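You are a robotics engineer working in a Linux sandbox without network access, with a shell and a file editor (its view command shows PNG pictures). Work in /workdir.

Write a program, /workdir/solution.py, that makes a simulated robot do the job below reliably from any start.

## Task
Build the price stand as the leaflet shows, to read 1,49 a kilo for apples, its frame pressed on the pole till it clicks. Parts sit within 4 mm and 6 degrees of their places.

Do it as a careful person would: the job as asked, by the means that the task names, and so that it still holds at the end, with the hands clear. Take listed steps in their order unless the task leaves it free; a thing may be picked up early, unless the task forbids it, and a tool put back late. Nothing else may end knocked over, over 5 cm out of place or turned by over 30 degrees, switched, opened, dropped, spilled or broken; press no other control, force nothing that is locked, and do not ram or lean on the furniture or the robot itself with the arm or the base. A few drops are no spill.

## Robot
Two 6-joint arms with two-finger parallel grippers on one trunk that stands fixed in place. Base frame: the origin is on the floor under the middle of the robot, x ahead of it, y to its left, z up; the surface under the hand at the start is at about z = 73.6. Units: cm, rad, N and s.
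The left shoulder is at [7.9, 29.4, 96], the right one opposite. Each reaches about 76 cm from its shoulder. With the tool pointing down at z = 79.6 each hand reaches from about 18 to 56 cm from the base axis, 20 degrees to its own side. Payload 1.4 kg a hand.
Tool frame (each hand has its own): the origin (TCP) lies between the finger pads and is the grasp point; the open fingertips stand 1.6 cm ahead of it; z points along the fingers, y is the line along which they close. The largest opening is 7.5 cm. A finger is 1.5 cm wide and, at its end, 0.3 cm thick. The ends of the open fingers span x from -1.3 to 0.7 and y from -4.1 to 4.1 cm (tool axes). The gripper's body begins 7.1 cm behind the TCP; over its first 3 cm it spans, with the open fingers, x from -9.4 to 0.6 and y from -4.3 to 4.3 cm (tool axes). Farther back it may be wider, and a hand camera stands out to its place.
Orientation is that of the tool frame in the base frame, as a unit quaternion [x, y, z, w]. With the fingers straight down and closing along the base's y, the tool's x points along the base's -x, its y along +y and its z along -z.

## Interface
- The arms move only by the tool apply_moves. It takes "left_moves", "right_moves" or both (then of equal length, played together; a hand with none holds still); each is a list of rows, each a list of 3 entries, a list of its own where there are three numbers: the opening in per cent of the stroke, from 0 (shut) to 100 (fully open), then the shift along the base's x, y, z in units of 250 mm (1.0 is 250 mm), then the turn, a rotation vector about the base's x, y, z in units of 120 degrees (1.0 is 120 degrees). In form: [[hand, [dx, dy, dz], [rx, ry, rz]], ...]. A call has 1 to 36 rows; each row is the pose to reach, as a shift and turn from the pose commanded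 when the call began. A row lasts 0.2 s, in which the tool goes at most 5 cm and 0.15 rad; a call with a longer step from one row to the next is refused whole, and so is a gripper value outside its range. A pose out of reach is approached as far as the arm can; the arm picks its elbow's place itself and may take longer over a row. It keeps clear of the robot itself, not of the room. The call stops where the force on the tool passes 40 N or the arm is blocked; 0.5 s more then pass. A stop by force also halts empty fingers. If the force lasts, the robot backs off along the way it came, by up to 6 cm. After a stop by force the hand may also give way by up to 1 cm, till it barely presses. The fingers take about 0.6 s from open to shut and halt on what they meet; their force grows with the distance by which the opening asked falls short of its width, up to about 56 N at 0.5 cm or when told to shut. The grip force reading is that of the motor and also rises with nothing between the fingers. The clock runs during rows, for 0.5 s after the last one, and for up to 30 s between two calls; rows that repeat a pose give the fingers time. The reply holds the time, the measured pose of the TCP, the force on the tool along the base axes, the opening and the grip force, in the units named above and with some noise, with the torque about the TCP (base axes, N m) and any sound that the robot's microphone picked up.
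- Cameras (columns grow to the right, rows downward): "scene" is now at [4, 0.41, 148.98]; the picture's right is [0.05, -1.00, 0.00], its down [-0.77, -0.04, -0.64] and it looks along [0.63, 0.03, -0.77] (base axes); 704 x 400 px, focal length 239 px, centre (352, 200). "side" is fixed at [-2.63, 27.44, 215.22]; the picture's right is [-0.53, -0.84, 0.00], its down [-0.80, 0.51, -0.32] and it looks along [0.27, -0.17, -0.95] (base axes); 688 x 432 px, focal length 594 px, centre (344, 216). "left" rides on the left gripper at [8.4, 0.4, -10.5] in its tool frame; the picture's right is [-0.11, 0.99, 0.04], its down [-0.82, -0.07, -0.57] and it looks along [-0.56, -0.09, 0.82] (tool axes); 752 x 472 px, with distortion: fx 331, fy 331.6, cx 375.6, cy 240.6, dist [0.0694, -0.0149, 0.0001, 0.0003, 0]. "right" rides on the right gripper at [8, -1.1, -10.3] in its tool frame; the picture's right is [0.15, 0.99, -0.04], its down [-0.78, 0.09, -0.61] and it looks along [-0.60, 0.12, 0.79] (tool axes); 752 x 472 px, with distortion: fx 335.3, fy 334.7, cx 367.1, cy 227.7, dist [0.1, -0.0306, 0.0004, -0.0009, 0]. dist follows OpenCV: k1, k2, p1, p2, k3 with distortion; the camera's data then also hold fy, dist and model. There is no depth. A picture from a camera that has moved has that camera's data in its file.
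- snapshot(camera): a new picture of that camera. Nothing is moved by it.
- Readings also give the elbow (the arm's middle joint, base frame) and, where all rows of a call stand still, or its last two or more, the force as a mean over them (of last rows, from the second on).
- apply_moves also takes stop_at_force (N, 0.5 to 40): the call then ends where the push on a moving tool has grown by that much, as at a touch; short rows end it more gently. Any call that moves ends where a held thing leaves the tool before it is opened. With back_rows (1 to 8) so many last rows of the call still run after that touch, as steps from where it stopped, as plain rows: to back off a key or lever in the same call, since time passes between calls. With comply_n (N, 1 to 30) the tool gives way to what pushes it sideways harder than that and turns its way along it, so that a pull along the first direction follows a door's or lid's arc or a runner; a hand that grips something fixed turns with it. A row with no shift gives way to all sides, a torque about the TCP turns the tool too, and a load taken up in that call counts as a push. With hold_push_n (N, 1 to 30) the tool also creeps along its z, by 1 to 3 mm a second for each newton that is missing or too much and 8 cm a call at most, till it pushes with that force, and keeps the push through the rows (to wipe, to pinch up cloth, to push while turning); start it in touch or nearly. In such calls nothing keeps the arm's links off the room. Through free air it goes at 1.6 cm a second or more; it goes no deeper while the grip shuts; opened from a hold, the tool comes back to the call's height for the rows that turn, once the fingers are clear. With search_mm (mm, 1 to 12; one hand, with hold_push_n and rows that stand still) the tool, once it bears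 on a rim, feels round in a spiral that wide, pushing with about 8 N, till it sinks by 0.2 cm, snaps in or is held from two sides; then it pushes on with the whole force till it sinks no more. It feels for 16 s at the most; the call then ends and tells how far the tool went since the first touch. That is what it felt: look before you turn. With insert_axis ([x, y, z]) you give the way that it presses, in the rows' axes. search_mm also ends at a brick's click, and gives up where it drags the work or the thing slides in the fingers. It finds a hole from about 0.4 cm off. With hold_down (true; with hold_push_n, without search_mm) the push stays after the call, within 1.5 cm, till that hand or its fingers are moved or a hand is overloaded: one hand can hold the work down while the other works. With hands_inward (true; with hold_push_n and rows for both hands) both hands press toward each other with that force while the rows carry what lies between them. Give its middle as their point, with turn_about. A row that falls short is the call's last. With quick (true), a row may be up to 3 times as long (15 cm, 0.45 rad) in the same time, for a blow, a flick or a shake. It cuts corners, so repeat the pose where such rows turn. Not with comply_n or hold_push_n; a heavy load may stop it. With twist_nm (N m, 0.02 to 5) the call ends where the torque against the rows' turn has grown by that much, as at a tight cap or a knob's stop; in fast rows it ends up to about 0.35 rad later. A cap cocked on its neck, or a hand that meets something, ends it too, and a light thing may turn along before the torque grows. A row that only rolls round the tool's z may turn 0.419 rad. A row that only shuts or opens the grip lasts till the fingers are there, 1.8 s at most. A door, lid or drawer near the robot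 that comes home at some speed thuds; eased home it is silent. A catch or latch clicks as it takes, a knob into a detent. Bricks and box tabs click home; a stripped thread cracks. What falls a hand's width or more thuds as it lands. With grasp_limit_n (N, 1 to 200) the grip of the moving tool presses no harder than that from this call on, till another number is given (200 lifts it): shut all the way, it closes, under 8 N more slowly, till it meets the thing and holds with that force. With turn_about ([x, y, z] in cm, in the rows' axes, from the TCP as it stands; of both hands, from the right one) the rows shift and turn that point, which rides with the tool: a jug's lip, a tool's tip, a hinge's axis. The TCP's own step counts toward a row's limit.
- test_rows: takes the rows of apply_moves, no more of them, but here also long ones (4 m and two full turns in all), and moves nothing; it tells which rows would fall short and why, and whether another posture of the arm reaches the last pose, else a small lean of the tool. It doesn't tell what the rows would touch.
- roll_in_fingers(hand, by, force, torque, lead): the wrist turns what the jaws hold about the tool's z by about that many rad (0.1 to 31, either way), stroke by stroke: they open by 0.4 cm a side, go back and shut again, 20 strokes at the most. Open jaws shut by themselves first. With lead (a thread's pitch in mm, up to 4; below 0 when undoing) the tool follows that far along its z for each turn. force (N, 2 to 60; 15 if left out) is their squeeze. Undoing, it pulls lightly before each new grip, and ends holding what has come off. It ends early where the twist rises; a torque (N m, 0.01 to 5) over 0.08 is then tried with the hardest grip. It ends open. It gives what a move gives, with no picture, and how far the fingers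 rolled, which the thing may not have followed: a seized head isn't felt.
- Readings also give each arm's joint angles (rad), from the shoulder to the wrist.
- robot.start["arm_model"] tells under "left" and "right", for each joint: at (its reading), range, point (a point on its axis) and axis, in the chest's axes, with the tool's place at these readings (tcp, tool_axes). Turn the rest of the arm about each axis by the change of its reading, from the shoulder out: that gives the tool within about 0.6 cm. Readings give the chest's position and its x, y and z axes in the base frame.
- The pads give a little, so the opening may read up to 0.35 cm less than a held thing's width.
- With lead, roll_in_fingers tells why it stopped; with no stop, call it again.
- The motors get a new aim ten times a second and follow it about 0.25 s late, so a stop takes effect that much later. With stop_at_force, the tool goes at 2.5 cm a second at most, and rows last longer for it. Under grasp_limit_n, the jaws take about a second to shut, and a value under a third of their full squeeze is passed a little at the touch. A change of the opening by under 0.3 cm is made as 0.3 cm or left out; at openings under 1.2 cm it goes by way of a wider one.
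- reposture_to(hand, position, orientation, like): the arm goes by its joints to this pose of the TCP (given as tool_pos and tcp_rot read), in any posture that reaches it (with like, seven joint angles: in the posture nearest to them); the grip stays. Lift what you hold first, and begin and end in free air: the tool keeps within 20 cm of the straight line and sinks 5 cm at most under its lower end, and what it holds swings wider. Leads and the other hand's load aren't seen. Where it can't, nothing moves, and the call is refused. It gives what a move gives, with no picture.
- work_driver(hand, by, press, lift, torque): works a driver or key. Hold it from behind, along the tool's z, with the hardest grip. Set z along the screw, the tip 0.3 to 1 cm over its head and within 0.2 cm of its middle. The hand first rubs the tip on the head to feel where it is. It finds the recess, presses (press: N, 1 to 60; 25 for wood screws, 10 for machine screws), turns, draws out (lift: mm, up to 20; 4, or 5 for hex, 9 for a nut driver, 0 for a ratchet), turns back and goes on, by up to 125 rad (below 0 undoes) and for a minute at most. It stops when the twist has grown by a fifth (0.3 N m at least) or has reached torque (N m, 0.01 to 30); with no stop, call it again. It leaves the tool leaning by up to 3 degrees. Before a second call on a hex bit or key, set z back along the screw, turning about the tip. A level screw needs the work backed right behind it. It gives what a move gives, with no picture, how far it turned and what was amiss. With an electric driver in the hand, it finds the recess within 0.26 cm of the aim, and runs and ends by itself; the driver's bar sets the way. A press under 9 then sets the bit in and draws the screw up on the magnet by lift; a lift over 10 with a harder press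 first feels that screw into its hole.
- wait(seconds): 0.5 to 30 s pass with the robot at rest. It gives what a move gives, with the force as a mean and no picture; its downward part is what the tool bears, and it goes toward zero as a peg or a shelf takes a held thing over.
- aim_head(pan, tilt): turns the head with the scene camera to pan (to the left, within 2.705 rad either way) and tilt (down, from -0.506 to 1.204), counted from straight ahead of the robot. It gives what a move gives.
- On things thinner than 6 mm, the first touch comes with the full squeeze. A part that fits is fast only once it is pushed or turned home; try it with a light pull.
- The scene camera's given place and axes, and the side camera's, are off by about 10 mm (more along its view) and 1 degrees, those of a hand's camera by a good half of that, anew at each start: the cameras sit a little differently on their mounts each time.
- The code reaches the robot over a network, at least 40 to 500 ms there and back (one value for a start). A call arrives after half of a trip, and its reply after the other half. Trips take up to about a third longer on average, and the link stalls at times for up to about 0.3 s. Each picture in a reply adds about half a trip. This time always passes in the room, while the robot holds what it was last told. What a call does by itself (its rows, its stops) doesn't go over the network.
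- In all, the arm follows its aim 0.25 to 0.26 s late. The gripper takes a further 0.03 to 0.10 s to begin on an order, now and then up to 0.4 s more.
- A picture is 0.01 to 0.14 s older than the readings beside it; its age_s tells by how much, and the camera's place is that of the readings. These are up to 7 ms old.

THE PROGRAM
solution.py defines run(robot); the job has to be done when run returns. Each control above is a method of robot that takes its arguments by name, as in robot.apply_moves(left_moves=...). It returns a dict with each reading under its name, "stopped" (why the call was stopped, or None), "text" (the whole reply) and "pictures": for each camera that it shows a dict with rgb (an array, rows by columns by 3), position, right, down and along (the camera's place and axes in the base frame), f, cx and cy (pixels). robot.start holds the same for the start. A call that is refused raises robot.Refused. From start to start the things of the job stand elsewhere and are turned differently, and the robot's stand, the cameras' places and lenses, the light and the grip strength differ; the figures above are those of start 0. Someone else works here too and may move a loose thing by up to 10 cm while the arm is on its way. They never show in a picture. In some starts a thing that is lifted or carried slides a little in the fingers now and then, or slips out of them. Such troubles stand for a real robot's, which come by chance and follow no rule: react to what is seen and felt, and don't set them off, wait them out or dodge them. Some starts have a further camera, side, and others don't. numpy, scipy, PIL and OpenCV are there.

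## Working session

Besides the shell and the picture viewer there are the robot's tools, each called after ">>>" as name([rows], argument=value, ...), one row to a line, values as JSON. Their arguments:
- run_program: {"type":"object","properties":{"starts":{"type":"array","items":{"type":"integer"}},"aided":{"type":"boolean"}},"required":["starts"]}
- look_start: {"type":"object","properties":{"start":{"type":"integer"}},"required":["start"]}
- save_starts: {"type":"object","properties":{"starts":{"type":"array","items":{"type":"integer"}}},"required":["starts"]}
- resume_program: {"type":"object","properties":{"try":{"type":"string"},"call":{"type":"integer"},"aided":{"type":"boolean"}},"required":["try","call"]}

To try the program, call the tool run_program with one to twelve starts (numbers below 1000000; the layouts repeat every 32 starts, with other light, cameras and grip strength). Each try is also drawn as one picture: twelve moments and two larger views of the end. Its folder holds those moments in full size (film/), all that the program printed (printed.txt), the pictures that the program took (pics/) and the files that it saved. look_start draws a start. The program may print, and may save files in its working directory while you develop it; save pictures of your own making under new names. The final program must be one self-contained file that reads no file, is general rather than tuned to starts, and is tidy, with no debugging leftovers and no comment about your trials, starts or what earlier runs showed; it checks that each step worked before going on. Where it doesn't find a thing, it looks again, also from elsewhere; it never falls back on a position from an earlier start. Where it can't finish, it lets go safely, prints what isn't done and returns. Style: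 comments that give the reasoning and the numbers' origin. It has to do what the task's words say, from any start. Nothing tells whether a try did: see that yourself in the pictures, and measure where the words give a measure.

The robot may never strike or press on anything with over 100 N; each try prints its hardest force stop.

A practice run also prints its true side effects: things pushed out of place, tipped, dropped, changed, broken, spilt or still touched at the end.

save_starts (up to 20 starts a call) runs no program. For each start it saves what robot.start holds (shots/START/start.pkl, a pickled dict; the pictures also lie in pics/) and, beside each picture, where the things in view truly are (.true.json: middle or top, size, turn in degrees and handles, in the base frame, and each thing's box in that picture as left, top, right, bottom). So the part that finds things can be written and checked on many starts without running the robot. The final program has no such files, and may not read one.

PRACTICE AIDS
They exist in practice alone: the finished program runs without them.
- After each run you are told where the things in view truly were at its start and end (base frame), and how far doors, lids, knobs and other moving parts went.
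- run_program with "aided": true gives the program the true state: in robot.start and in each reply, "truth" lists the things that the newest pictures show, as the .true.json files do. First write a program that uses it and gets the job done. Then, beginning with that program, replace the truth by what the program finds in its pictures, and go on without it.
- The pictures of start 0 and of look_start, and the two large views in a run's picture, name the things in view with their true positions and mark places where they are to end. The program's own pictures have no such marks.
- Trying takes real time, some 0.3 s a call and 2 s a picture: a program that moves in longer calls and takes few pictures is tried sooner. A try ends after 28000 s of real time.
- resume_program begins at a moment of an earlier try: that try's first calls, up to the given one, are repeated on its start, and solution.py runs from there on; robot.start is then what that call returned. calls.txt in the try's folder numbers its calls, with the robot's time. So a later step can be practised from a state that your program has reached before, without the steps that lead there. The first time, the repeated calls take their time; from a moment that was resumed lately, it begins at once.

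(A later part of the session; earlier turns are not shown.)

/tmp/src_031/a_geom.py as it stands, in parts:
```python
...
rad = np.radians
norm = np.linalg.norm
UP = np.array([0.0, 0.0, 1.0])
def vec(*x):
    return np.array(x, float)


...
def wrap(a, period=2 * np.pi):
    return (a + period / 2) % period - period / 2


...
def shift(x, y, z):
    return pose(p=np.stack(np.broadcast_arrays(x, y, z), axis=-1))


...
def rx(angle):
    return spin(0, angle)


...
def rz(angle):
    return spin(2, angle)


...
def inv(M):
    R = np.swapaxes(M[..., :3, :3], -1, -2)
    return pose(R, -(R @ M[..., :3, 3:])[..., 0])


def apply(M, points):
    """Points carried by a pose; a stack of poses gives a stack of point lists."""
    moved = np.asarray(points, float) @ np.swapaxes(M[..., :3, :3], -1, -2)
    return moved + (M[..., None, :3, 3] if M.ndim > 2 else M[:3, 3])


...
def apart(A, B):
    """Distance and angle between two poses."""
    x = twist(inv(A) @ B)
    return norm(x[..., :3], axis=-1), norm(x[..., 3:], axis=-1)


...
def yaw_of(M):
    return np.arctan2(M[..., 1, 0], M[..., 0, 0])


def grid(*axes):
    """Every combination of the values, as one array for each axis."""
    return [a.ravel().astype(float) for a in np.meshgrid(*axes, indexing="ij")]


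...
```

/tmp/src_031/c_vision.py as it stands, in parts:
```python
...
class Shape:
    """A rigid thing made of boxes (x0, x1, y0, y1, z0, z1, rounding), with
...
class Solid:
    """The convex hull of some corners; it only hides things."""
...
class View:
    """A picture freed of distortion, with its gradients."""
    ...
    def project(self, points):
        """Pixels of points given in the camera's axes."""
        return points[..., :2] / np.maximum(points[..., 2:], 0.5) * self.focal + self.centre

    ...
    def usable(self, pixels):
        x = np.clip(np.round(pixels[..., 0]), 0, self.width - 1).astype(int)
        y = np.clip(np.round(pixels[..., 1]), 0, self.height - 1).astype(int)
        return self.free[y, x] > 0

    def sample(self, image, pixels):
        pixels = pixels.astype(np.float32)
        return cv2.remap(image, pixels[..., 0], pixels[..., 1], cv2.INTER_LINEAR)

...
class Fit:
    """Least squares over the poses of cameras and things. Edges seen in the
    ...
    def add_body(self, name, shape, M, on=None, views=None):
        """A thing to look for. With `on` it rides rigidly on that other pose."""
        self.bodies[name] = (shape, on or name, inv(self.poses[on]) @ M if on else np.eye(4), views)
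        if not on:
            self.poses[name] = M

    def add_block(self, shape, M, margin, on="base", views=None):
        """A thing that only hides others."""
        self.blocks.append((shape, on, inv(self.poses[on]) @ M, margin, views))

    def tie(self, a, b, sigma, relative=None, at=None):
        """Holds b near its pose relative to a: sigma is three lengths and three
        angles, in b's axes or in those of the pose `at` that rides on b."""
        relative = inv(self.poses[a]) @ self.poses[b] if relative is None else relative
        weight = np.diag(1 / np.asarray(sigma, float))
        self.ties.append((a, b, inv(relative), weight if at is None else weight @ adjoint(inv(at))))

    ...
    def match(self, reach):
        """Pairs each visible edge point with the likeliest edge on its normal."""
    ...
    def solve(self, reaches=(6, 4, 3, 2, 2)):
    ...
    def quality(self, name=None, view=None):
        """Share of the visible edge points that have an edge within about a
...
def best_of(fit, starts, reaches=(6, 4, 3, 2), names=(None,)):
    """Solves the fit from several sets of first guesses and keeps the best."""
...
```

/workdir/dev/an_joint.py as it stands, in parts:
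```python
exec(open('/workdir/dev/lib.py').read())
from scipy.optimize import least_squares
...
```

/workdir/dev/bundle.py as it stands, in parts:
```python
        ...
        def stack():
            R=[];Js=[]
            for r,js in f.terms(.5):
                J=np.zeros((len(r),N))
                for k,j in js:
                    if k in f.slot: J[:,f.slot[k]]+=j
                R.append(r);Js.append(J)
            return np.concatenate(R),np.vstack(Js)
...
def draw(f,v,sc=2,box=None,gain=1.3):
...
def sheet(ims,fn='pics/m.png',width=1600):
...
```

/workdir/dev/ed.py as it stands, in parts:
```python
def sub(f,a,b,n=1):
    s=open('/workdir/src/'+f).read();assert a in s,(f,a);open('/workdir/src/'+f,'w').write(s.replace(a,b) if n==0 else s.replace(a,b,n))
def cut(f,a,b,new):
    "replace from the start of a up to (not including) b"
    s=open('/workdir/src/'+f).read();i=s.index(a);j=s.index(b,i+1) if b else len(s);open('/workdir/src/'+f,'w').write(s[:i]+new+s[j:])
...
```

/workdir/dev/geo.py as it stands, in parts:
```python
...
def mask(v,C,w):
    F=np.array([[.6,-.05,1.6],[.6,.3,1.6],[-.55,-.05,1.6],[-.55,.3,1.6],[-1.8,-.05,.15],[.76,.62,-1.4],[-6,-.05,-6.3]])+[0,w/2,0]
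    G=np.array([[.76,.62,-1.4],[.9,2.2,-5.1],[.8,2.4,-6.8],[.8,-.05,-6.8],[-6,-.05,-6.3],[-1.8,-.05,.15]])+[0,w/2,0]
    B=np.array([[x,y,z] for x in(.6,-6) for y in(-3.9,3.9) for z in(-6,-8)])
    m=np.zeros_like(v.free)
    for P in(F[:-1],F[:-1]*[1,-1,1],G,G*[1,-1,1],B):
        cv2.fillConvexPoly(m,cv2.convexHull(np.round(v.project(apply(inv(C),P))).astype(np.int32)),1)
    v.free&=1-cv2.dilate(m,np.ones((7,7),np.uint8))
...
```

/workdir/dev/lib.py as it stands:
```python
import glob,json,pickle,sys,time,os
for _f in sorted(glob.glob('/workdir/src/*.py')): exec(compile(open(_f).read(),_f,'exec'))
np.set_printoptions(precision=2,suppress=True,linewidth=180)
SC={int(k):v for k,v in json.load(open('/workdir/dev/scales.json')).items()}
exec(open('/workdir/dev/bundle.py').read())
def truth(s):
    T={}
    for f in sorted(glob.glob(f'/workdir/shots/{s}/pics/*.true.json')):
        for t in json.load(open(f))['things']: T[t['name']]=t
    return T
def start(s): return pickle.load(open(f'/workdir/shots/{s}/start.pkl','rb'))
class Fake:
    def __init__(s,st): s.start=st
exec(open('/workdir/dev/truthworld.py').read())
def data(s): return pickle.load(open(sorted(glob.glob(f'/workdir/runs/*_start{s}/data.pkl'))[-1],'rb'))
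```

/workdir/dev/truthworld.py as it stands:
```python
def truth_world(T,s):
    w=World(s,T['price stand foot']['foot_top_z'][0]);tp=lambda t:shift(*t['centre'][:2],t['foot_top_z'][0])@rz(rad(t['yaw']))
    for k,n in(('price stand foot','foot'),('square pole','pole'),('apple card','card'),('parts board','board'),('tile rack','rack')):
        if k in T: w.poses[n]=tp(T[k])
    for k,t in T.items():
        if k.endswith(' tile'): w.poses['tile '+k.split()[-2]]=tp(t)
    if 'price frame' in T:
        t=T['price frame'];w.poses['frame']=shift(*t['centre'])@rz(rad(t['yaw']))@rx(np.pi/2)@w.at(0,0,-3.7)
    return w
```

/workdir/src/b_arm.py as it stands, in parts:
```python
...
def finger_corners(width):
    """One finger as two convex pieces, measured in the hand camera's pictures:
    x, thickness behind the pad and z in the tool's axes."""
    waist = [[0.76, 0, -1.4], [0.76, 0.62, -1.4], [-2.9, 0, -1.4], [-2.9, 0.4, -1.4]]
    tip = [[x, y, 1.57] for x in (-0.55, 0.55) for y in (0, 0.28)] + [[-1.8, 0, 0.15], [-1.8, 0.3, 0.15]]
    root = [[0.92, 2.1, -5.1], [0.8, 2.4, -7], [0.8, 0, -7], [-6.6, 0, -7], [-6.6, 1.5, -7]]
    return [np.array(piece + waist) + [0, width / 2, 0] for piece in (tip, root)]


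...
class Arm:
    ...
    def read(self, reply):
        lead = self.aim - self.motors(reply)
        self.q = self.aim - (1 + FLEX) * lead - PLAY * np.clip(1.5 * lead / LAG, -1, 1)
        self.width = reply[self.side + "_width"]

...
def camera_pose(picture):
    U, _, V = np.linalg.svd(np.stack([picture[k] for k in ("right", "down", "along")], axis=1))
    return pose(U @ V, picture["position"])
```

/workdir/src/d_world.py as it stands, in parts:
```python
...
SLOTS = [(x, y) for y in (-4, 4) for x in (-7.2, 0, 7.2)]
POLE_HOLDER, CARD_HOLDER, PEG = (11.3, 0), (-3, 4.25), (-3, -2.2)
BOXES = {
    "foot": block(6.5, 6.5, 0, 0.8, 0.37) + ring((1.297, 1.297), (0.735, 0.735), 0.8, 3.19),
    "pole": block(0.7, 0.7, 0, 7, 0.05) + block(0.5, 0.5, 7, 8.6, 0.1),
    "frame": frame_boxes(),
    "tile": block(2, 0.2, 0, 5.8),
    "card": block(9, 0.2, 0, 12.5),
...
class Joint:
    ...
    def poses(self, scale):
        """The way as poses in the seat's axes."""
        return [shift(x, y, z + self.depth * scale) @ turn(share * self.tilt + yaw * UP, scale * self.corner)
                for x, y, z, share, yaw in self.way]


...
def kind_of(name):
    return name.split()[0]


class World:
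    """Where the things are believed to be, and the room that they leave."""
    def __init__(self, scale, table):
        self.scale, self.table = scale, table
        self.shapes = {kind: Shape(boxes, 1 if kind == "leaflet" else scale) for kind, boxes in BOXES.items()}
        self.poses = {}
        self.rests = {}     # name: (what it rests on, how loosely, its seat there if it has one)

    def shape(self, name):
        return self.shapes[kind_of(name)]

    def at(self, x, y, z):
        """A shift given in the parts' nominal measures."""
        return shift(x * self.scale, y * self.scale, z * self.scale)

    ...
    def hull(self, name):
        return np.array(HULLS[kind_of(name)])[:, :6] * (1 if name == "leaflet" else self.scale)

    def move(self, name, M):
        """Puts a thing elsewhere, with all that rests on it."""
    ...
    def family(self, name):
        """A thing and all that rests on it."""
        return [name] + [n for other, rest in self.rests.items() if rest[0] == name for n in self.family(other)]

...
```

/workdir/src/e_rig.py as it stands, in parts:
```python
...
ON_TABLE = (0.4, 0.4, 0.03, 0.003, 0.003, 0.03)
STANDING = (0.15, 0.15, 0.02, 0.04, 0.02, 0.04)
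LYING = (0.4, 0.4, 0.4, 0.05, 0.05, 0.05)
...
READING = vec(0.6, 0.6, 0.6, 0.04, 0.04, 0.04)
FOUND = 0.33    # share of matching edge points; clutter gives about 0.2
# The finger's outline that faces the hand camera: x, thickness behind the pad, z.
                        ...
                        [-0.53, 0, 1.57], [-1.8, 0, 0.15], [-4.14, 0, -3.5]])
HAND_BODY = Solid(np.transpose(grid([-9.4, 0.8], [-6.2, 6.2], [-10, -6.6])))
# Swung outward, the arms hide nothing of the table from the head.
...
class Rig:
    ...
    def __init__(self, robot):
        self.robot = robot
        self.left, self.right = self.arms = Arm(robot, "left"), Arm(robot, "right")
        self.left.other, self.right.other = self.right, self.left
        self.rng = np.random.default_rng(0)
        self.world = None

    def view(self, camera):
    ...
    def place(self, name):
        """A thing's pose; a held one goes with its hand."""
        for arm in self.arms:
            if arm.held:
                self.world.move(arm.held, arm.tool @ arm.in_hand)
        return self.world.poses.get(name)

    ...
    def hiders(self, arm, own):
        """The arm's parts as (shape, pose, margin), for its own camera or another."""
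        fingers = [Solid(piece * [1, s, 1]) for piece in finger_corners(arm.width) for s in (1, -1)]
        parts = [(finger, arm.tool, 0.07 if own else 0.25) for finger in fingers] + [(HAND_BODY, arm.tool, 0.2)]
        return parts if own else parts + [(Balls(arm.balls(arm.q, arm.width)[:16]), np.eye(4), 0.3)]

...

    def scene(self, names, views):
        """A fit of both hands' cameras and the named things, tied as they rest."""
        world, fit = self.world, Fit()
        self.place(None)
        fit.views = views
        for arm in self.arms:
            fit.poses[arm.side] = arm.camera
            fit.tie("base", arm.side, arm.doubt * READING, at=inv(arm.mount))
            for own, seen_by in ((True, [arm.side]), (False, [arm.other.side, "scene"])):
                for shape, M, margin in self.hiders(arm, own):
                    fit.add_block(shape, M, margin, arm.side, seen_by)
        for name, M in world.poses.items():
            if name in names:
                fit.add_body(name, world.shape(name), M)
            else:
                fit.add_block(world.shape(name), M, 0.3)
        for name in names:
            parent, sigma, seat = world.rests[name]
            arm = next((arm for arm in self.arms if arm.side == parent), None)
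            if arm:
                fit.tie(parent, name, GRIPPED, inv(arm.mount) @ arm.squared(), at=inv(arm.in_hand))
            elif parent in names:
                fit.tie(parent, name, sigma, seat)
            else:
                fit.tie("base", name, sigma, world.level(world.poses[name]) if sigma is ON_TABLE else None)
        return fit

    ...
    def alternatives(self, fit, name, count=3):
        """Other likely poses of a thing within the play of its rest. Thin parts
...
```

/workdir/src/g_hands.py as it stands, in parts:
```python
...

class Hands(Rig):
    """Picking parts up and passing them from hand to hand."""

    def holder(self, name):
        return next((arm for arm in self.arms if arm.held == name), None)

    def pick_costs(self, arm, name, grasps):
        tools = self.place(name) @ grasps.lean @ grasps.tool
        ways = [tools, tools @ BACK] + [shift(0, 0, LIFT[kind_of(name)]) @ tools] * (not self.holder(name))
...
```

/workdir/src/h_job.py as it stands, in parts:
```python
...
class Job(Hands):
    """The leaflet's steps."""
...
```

View /workdir/pics/m.png

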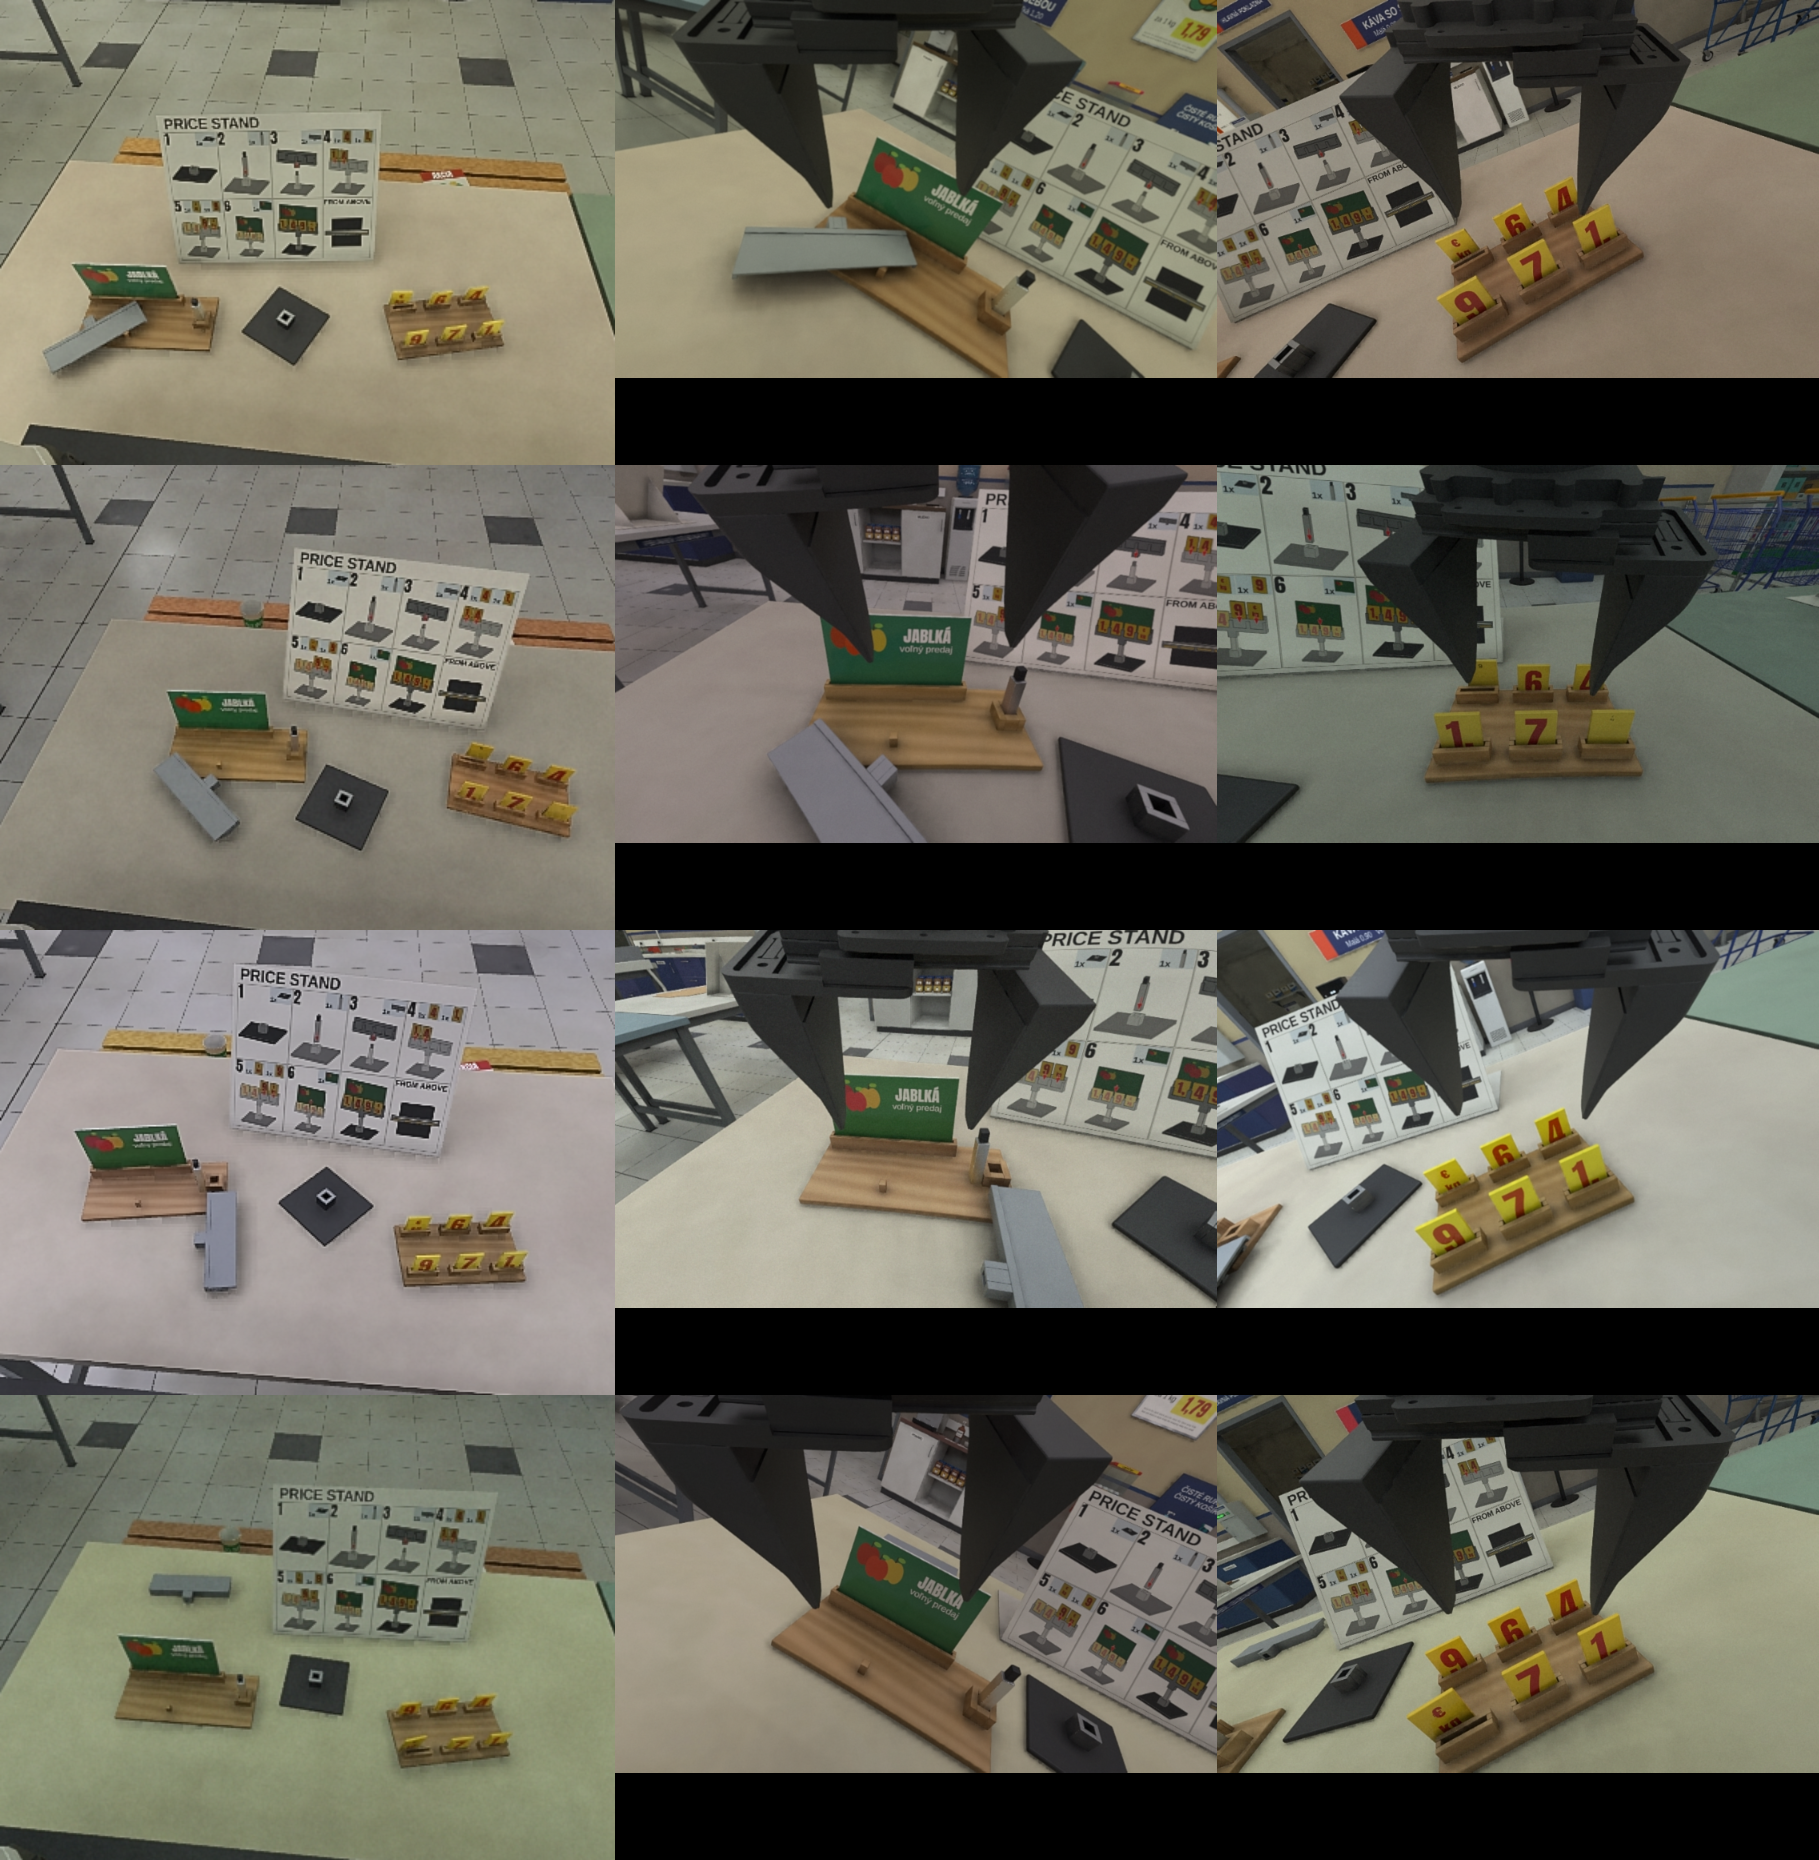

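```bash
cd /workdir && cat > /tmp/a.py <<'E'
exec(open('dev/lib.py').read())
ims=[]
def tones(v,C):
    x,y=grid(range(22,60,2),range(-44,45,2));local=apply(inv(C),np.c_[x,y,0*x+73.6]);px=v.project(local)
    c=v.sample(v.rgb,px[None,v.usable(px)&(local[:,2]>1)])[0].astype(float);c=c[np.argsort(c.sum(1))]
    t=np.median(c[int(.6*len(c)):int(.9*len(c))],0)
    L=np.log((cv2.GaussianBlur(v.rgb.astype(np.float32),(0,0),.7)+4)/(t+4)).astype(np.float32)
    return np.stack([L.mean(2),L[...,0]-L[...,1],L[...,1]-L[...,2]],-1)
for s in range(96,108):
    d=data(s);T=d['truth'];w=truth_world(T,SC[s%32])
    p=d['head']['pictures']['scene'];v=View(p);C=camera_pose(p);t=tones(v,C);out=''
    for n,pts in dict(foot=[[x,y,.8] for x in(-4,4) for y in(-4,4)],frame=[[x,1,4.7] for x in range(-6,7,2)],board=[[x,0,1] for x in range(-2,8)],rack=[[x,1,1] for x in range(-8,8)],card=[[x,0,5.5] for x in range(-7,8)]).items():
        out+=f' {n}{np.median(v.sample(t,v.project(apply(inv(C)@w.poses[n]@np.diag([w.scale]*3+[1]),pts))[None])[0],0)}'
    print(s,out)
    if s in(97,100,103,104):
        f=lambda t:np.hstack([np.clip(128+t[...,k]*m,0,255).astype('uint8') for k,m in enumerate((100,200,128))])[...,None].repeat(3,2)
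        ims.append(f(t[80:310,190:510]))
        p=d['right']['pic'];ims.append(f(tones(View(p),camera_pose(p))[::-1,::-1][220:450,230:550]))
sheet(ims,width=1930)
E
python3 /tmp/a.py
```

```text
96  foot[-0.91 -0.06 -0.09] frame[-0.06 -0.09 -0.12] board[-0.44  0.17  0.28] rack[-0.34  0.15  0.2 ] card[-0.99 -0.5   0.29]
97  foot[-0.77 -0.04 -0.07] frame[-0.05 -0.07 -0.1 ] board[-0.29  0.18  0.39] rack[-0.27  0.25  0.33] card[-1.01 -0.79  0.47]
98  foot[-0.96 -0.04 -0.09] frame[-0.13 -0.07 -0.11] board[-0.68  0.18  0.42] rack[-0.59  0.2   0.29] card[-0.98 -0.27  0.26]
99  foot[-0.36 -0.02 -0.06] frame[-0.54  0.16  0.2 ] board[-0.57  0.18  0.28] rack[-0.72  0.19  0.3 ] card[-1.29 -0.54  0.48]
100  foot[-0.91 -0.06 -0.1 ] frame[-0.15 -0.07 -0.11] board[-0.29  0.17  0.18] rack[-0.47  0.15  0.75] card[-1.33 -0.52  0.54]
101  foot[-0.77 -0.02 -0.1 ] frame[-0.21 -0.04 -0.12] board[-0.43  0.25  0.29] rack[-0.37  0.16  0.37] card[-1.18 -0.53  0.47]
102  foot[-0.73 -0.   -0.07] frame[-0.2  -0.03 -0.12] board[-0.47  0.22  0.16] rack[-0.66  0.19  0.25] card[-1.01 -0.23  0.25]
103  foot[-0.91 -0.06 -0.09] frame[-0.23 -0.1  -0.13] board[-0.53  0.13  0.33] rack[-0.4   0.11  0.44] card[-0.98 -0.27  0.38]
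104  foot[-0.92 -0.01 -0.19] frame[-0.12 -0.02 -0.22] board[-0.33  0.12 -0.1 ] rack[-0.34  0.25  0.1 ] card[-1.09 -0.46  0.32]
105  foot[-0.83 -0.01 -0.14] frame[-0.02 -0.03 -0.16] board[-0.41  0.25  0.19] rack[-0.39  0.23  0.23] card[-1.15 -0.65  0.56]
106  foot[-0.75 -0.01 -0.14] frame[-0.03 -0.04 -0.16] board[-0.24  0.25  0.16] rack[-0.11  0.22  0.16] card[-0.92 -0.34  0.41]
107  foot[-0.7  -0.03 -0.12] frame[-0.23 -0.05 -0.2 ] board[-0.46  0.19  0.2 ] rack[-0.35  0.2   0.19] card[-1.2  -0.53  0.35]
```

View /workdir/pics/m.png

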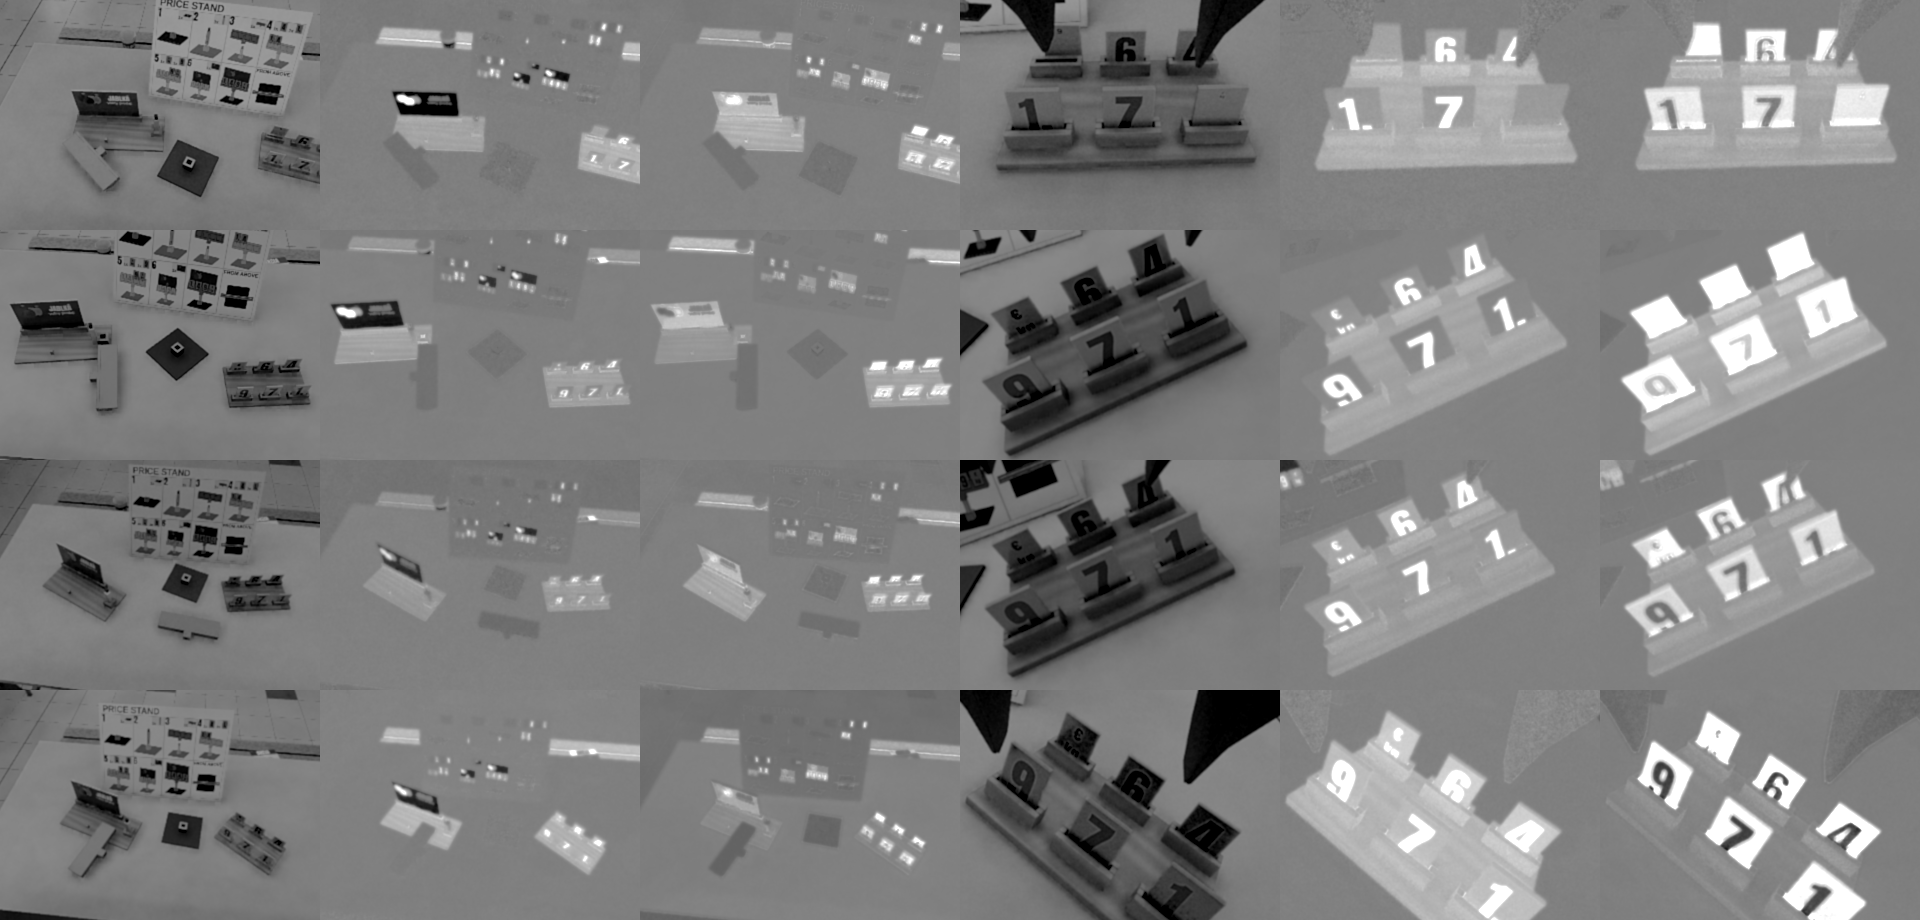

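```bash
cd /workdir && cat > src/f_survey.py <<'E'


# ------------------------------------------------------------ finding things

def ramp(x, a, b):
    return np.clip((x - a) / (b - a), 0, 1)


def tints(view, camera, table):
    """Soft masks of the things' colours. They are judged by log ratios against
    the table's own colour, which cancels the light's and the camera's cast."""
    x, y = grid(range(22, 60, 2), range(-44, 45, 2))
    local = apply(inv(camera), np.c_[x, y, np.full(len(x), table)])
    pixels = view.project(local[local[:, 2] > 1])
    colours = np.array(sorted(view.sample(view.rgb, pixels[None, view.usable(pixels)])[0].astype(float), key=sum))
    # Things and fingers cover up to half of these points, and all are darker.
    top = np.median(colours[int(0.6 * len(colours)):], axis=0)
    r, g, b = np.log((cv2.GaussianBlur(view.rgb, (0, 0), 0.8) + 4.0) / (top + 4)).astype(np.float32).transpose(2, 0, 1)
    light, neutral = (r + g + b) / 3, ramp(np.maximum(abs(r - g), g - b), 0.25, 0.12)
    return {"dark": neutral * ramp(light, -0.35, -0.6), "pale": neutral * ramp(light, -0.9, -0.6),
            "grey": neutral * ramp(b - r, 0.04, 0.11) * ramp(light, -0.7, -0.45),
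            "wood": ramp(r - b, 0.1, 0.22) * ramp(r - g, -0.1, 0), "yellow": ramp(r - b, 0.55, 0.85),
            "green": ramp(g - r, 0.08, 0.2) * ramp(g - b, -0.1, 0), "red": r - g,
            "print": ramp(cv2.GaussianBlur(neutral * abs(light - cv2.GaussianBlur(light, (0, 0), 3)), (0, 0), 5), 0.02, 0.08)}


# What a thing shows from afar: one or two rectangles as tint, middle and half sides.
PATCHES = {
    "foot": [("dark", (0, 0, 0.8), (6.5, 6.5, 0))],
    "board": [("wood", (0, 0, 1), (13.5, 6, 0)), ("green", (*CARD_HOLDER, 8), (9, 0, 4))],
    "rack": [("wood", (0, 0, 1), (10.5, 6, 0)), ("yellow", (0, 0, 5), (9, 5, 0))],
    "leaflet": [("print", (0, 0, 14), (21, 0, 14))],
    "frame": [("grey", (0, 0, 4.7), (9.45, 0, 2.7)), ("grey", (0, 0, 1), (1, 0, 1))],
    "pole": [("dark", (0, 0, 7.8), (0.5, 0, 0.8)), ("pale", (0, 0, 4.5), (0.7, 0, 2.5))],
    "tile": [("yellow", (0, 0, 2.9), (2, 0, 2.9))],
    "card": [("green", (0, 0, 6.25), (9, 0, 6.25))],
}
# How it can rest: its turn about x in degrees, and the height of its origin.
STANCES = {"foot": [(0, 0)], "board": [(0, 0)], "rack": [(0, 0)], "leaflet": [(-19, 0)], "frame": [(90, 1.3), (-90, 1.3)],
           "pole": [(0, 0), (90, 0.7)], "tile": [(0, 0), (90, 0.2)], "card": [(0, 0), (90, 0.2)]}
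HOLDERS = {"tile": ("rack", SLOTS), "pole": ("board", [POLE_HOLDER]), "card": ("board", [CARD_HOLDER])}
# Into how many equal turns about z its shape falls.
SYMMETRY = {"foot": 4, "pole": 4, "rack": 2, "tile": 2, "card": 2}


class Survey(Rig):
    """Finding things by their colours first and then by their edges."""

    def paint(self, fit, v, name):
        """A function that rates poses of a thing by the colours in a view. Where
        known things or the fingers may hide it, the colour counts half."""
        world, view, camera = self.world, fit.views[v], fit.poses[v]
        masks, kind = tints(view, camera, world.table), kind_of(name)
        covered, taken = 1 - view.free, np.zeros_like(view.free)
        corners = [(covered, apply(arm.tool, piece * [1, s, 1])) for arm in self.arms if arm.side == v
                   for piece in finger_corners(arm.width) + [HAND_CORNERS] for s in (1, -1)]
        corners = [(taken, points) for _, points in corners]
        for other in set(world.poses) - {name}:
            alike = PATCHES[kind_of(other)][0][0] == PATCHES[kind][0][0] or other == "leaflet"
            corners += [(taken if alike else covered, apply(world.poses[other], np.transpose(grid(*box.reshape(3, 2)))))
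                        for box in np.array(BOXES[kind_of(other)])[:, :6] * world.size(other)]
        for image, points in corners:
            cv2.fillConvexPoly(image, cv2.convexHull(view.project(apply(inv(camera), points)).astype(np.int32)), 1)

        def look_up(mask, poses, points):
            pixels = view.project(apply(inv(camera) @ poses, points * world.size(name)))
            x, y = np.moveaxis(np.clip(pixels + 0.5, 0, [view.width - 1, view.height - 1]).astype(int), -1, 0)
            return mask[y, x].mean(-1)

        def rate(poses, middle_only=False):
            scores = []
            for tint, middle, half in PATCHES[kind]:
                plain = masks[tint] * (1 - taken) * view.free
                if middle_only:
                    return look_up(plain, poses, middle + np.transpose(grid(*[np.unique([-h, 0, h]) * 0.6 for h in half])))
                steps = np.transpose(grid(*[np.linspace(-1, 1, 5) if h else [0] for h in half]))
                rim = steps[abs(steps).max(1) == 1] * (half + min(0.3 + 0.1 * max(half), 1.3) * np.ones(3))
                scores.append(look_up(np.maximum(plain, 0.5 * (covered | taken)), poses, middle + 0.85 * steps * half)
                              - 0.6 * look_up(plain, poses, middle + rim))
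            return 0.7 * scores[0] + 0.3 * scores[-1]

        return rate

    def guesses(self, fit, v, name, around, radius):
        """The likeliest distinct poses of a thing within a radius, by colour."""
        world, kind, rate = self.world, kind_of(name), self.paint(fit, v, name)
        step = 0.4 if kind in ("pole", "tile") else 1
        x, y = grid(*[np.arange(c - radius, c + radius, step) for c in around[:2]])
        spots = shift(x, y, world.table)[(x > 17) & (np.hypot(x - around[0], y - around[1]) < radius)]
        if len(STANCES[kind]) > 1:
            spots[:, 2, 3] = world.ground(spots[:, :3, 3])
        poses = []
        for angle, height in STANCES[kind]:
            stance = world.at(0, 0, height) @ rx(rad(angle))
            stance = shift(*-apply(stance, world.size(name) * vec(*PATCHES[kind][0][1]))[:2], 0) @ stance
            share = rate(spots @ rz(-np.pi / 2) @ stance, True)
            likely = spots[np.argsort(-share)[:min(np.sum(share > 0.2), 1500)]]
            yaws = rad(np.arange(0, 360 / (SYMMETRY.get(kind, 1) if angle == 0 else 1), 7.5))
            poses += list((likely[:, None] @ rz(yaws) @ stance).reshape(-1, 4, 4))
        poses, chosen = np.reshape(poses, (-1, 4, 4)), []
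        score, corners = rate(poses), apply(poses, np.transpose(grid(*world.hull(name)[0].reshape(3, 2))) + UP)
        while len(chosen) < 6 and len(poses) and score.max() > 0.3:
            i = np.argmax(score)
            chosen.append(poses[i])
            score[norm(corners - corners[i], axis=2).max(1) < 4 * step] = 0
        return chosen, rate

    def seek(self, views, v, name, around, radius):
        """Looks for a thing by its colour in one of the views and fits its edges in
        all of them. A thing that is found is put into the world."""
        world, kind, best = self.world, kind_of(name), None
        fit = self.scene([], views, without=world.family(name), margin=0.1)
        guesses, rate = self.guesses(fit, v, name, around, radius)
        parent, spots = HOLDERS.get(kind, (None, []))
        seats = [world.at(*spot, 1) for spot in spots]
        tries = [(M, None) for M in guesses] + [(world.poses[parent] @ seat, seat) for seat in seats]
        for M, seat in tries:
            if rate(M[None])[0] < 0.3:
                continue
            upright = M[2, 2] > 0.9
            fit.ties = []
            fit.add_body(name, world.shape(name), M)
            fit.tie("base", name, STANDING if seat is not None else (1, 1, 0.1, 0.02, 0.02, 0.15) if upright else 2 * vec(*LYING))
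            for camera in views:
                fit.tie("base", camera, (0.01, 0.01, 0.01, 0.001, 0.001, 0.001))
            fit.solve((4, 3, 2))
            best_of(fit, [{}] + [{name: other} for other in self.alternatives(fit, name, 2)], (3, 2))
            colour, edges = rate(fit.poses[name][None])[0], fit.quality(name)[0]
            self.note(name, fit.poses[name], seat, colour, edges)
            if colour > 0.4 and edges > 0.2 and (best is None or colour + edges + 0.1 * (seat is not None) > best[0]):
                best = colour + edges + 0.1 * (seat is not None), fit.poses[name], seat
        if best is None:
            return False
        _, M, seat = best
        if name in world.poses:
            twins = M @ rz(2 * np.pi * np.arange(4) / SYMMETRY.get(kind, 1))
            world.move(name, twins[np.argmin(apart(twins, world.poses[name])[1])])
        else:
            world.poses[name] = M
        if seat is not None:
            world.rests[name] = (parent, STANDING, seat)
        elif STANCES[kind] == [(0, 0)]:
            world.rests[name] = ("table", ON_TABLE, None)
        else:
            world.rests[name] = (world.bearer(name), STANDING if M[2, 2] > 0.98 else LYING, None)
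        return True

    def note(self, *a):
        pass
E
cat > /tmp/e.py <<'E'
exec(open('/workdir/dev/ed.py').read())
sub('g_hands.py','class Hands(Rig):','class Hands(Survey):')
sub('e_rig.py','HAND_BODY = Solid(np.transpose(grid([-9.4, 0.8], [-6.2, 6.2], [-10, -6.6])))','HAND_CORNERS = np.transpose(grid([-9.4, 0.8], [-6.2, 6.2], [-10, -6.6]))')
sub('e_rig.py','[(HAND_BODY, arm.tool, 0.2)]','[(Solid(HAND_CORNERS), arm.tool, 0.2)]')
sub('d_world.py','''        self.shapes = {kind: Shape(boxes, 1 if kind == "leaflet" else scale) for kind, boxes in BOXES.items()}
''','''        self.shapes = {kind: Shape(boxes, self.size(kind)) for kind, boxes in BOXES.items()}
''')
sub('d_world.py','''    def shape(self, name):''','''    def size(self, name):
        return 1 if name == "leaflet" else self.scale

    def shape(self, name):''')
sub('d_world.py','(1 if name == "leaflet" else self.scale)\n\n    def move','''self.size(name)

    def over(self, name, points):
        """Which of the points are over a thing's plate."""
        return np.all(abs(apply(inv(self.poses[name]), points)[..., :2]) < self.hull(name)[0, [1, 3]], axis=-1)

    def ground(self, points):
        """The height of the table, or of the plate, under each point."""
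        return self.table + sum(self.over(n, points) * self.hull(n)[0, 5] for n in PLATES if n in self.poses)

    def bearer(self, name):
        middle = apply(self.poses[name], self.shape(name).middle)
        return next((n for n in PLATES if n in self.poses and self.over(n, middle)), "table")

    def move''')
sub('d_world.py','BOXES = {','PLATES = ("foot", "board", "rack")\nBOXES = {')
cut('e_rig.py','\n\n    def scene(self, names, views):','        for name in names:\n            parent, sigma, seat','''    def scene(self, names, views, without=(), margin=0.3):
        """A fit of the cameras and the named things, tied as they rest. The other
        things only hide."""
        world, fit = self.world, Fit()
        self.place(None)
        fit.views = views
        if "scene" in views:
            fit.poses["scene"] = self.head @ self.head_error
            fit.tie("base", "scene", HEAD_READING, self.head)
        for arm in self.arms:
            fit.poses[arm.side] = arm.camera
            fit.tie("base", arm.side, arm.doubt * READING, at=inv(arm.mount))
            for own, seen_by in ((True, arm), (False, arm.other)):
                for shape, M, spare in self.hiders(arm, own):
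                    fit.add_block(shape, M, spare, arm.side, [seen_by.side])
        for name, M in world.poses.items():
            if name in names:
                fit.add_body(name, world.shape(name), M)
            elif name not in without:
                fit.add_block(world.shape(name), M, margin)
''')
sub('e_rig.py','FOUND = 0.33','HEAD_READING = vec(1, 1, 1.5, 0.02, 0.02, 0.02)\nFOUND = 0.33')
sub('e_rig.py','''        self.world = None
''','''        self.world = World(1.0, TABLE)
        self.head, self.head_error = None, np.eye(4)    # its camera as read, and the true one in those axes
''')
sub('e_rig.py','FOUND = 0.33','TABLE = 73.6    # the nominal height; the robot may stand 1 cm higher or lower\nFOUND = 0.33')
E
python3 /tmp/e.py; cat > dev/sv0.py <<'E'
exec(open('dev/lib.py').read())
ims=[]
for s in map(int,sys.argv[2:]):
    d=data(s);T=d['truth'];tw=truth_world(T,SC[s%32])
    g=Job(Fake(d['start']));p=d['head']['pictures']['scene'];g.head=camera_pose(p);views={'scene':View(p)};w=g.world;out=f'{s} {tw.scale:.2f}';t=time.time()
    for n in ('foot','board','rack','leaflet','frame'):
        notes=[];g.note=lambda n,M,seat,c,e:notes.append((round(float(c+e),2),round(float(c),2),M[:2,3].round().astype(int).tolist(),int(np.degrees(yaw_of(M)))))
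        ok=g.seek(views,'scene',n,(48,0),62);notes.sort(reverse=True)
        if n==sys.argv[1]: print(notes)
        if not ok: out+=f' {n} NONE';continue
        M=w.poses[n];out+=f' | {n} {notes[0][:2]}'
        if n in tw.poses: out+=f' {norm((M-tw.poses[n])[:2,3]):.1f} {np.degrees(wrap(yaw_of(M)-yaw_of(tw.poses[n]),2*np.pi/SYMMETRY.get(n,1))):.0f}'
        elif n in T: out+=f" {apply(inv(shift(*T[n]['centre'])@rz(rad(T[n]['yaw']))),M[:3,3])[:2].round(1)} {np.degrees(yaw_of(M))-T[n]['yaw']:.0f}"
    print(out,'%.0fs'%(time.time()-t))
    f=g.scene(list(w.poses),views);f.match(2);ims.append(draw(f,'scene',1.5,True,1))
sheet(ims,width=1900)
E
python3 dev/sv0.py x `seq 96 107`
```

```text
96 0.96 | foot (1.61, 0.96) 2.2 -1 | board (1.11, 0.73) 2.4 -3 | rack (1.17, 0.72) 2.0 -0 | leaflet (1.46, 0.81) [ 2.1 -7.6] -2 | frame (1.35, 0.74) 2.8 0 4s
97 0.99 | foot (1.82, 0.92) 2.4 -1 | board (1.33, 0.85) 2.4 -1 | rack (1.22, 0.69) 3.0 -2 | leaflet (1.32, 0.67) | frame (1.59, 0.83) 2.1 -1 3s
98 1.01 | foot (1.77, 0.96) 1.4 -0 | board (1.3, 0.79) 1.1 -2 | rack (1.28, 0.81) 2.3 -1 | leaflet (1.27, 0.65) [ 0.2 -7. ] -4 | frame (1.6, 0.81) 0.4 0 3s
99 0.99 | foot (1.77, 1.0) 4.2 0 | board (1.36, 0.82) 4.3 1 | rack (1.22, 0.75) 4.6 1 | leaflet (1.33, 0.7) | frame (1.45, 0.78) 4.5 1 3s
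100 0.95 | foot (1.78, 0.99) 3.2 1 | board (1.36, 0.88) 3.1 -1 | rack (1.17, 0.72) 2.6 0 | leaflet (1.39, 0.76) | frame (1.54, 0.82) 3.3 1 3s
101 1.00 | foot (1.88, 0.96) 0.7 0 | board (1.42, 0.87) 0.4 0 | rack (1.16, 0.73) 0.7 1 | leaflet (1.33, 0.73) [ 0.1 -7.2] -9 | frame (1.46, 0.76) 0.6 1 3s
102 1.06 | foot (1.55, 0.9) 2.5 0 | board (1.44, 0.93) 3.2 1 | rack (1.11, 0.71) 3.1 4 | leaflet (1.35, 0.8) | frame (1.38, 0.82) 3.0 -0 3s
103 0.95 | foot (1.46, 0.91) 1.7 5 | board (1.2, 0.79) 1.6 -0 | rack (1.1, 0.72) 2.3 -1 | leaflet (1.25, 0.68) | frame (1.35, 0.78) 1.3 -1 3s
104 0.92 | foot (1.41, 0.89) 0.7 -3 | board (1.12, 0.74) 0.4 -2 | rack (1.06, 0.7) 0.2 -2 | leaflet (1.35, 0.76) | frame (1.3, 0.78) 1.6 -0 3s
105 0.99 | foot (1.78, 0.96) 2.0 -0 | board (1.26, 0.81) 1.8 0 | rack (1.29, 0.78) 2.6 -1 | leaflet (1.19, 0.67) [ 1.7 -7.1] 179 | frame (1.64, 0.86) 1.9 -2 3s
106 1.04 | foot (1.53, 0.88) 2.0 2 | board (1.41, 0.92) 1.1 2 | rack (1.07, 0.59) 1.5 1 | leaflet (1.29, 0.68) | frame (1.43, 0.84) 0.8 2 3s
107 0.97 | foot (1.71, 1.0) 2.7 -0 | board (1.4, 0.91) 2.4 -2 | rack (1.2, 0.76) 3.2 3 | leaflet (1.38, 0.75) [-2.3 -3.1] -2 | frame (1.35, 0.65) 3.8 1 3s
```

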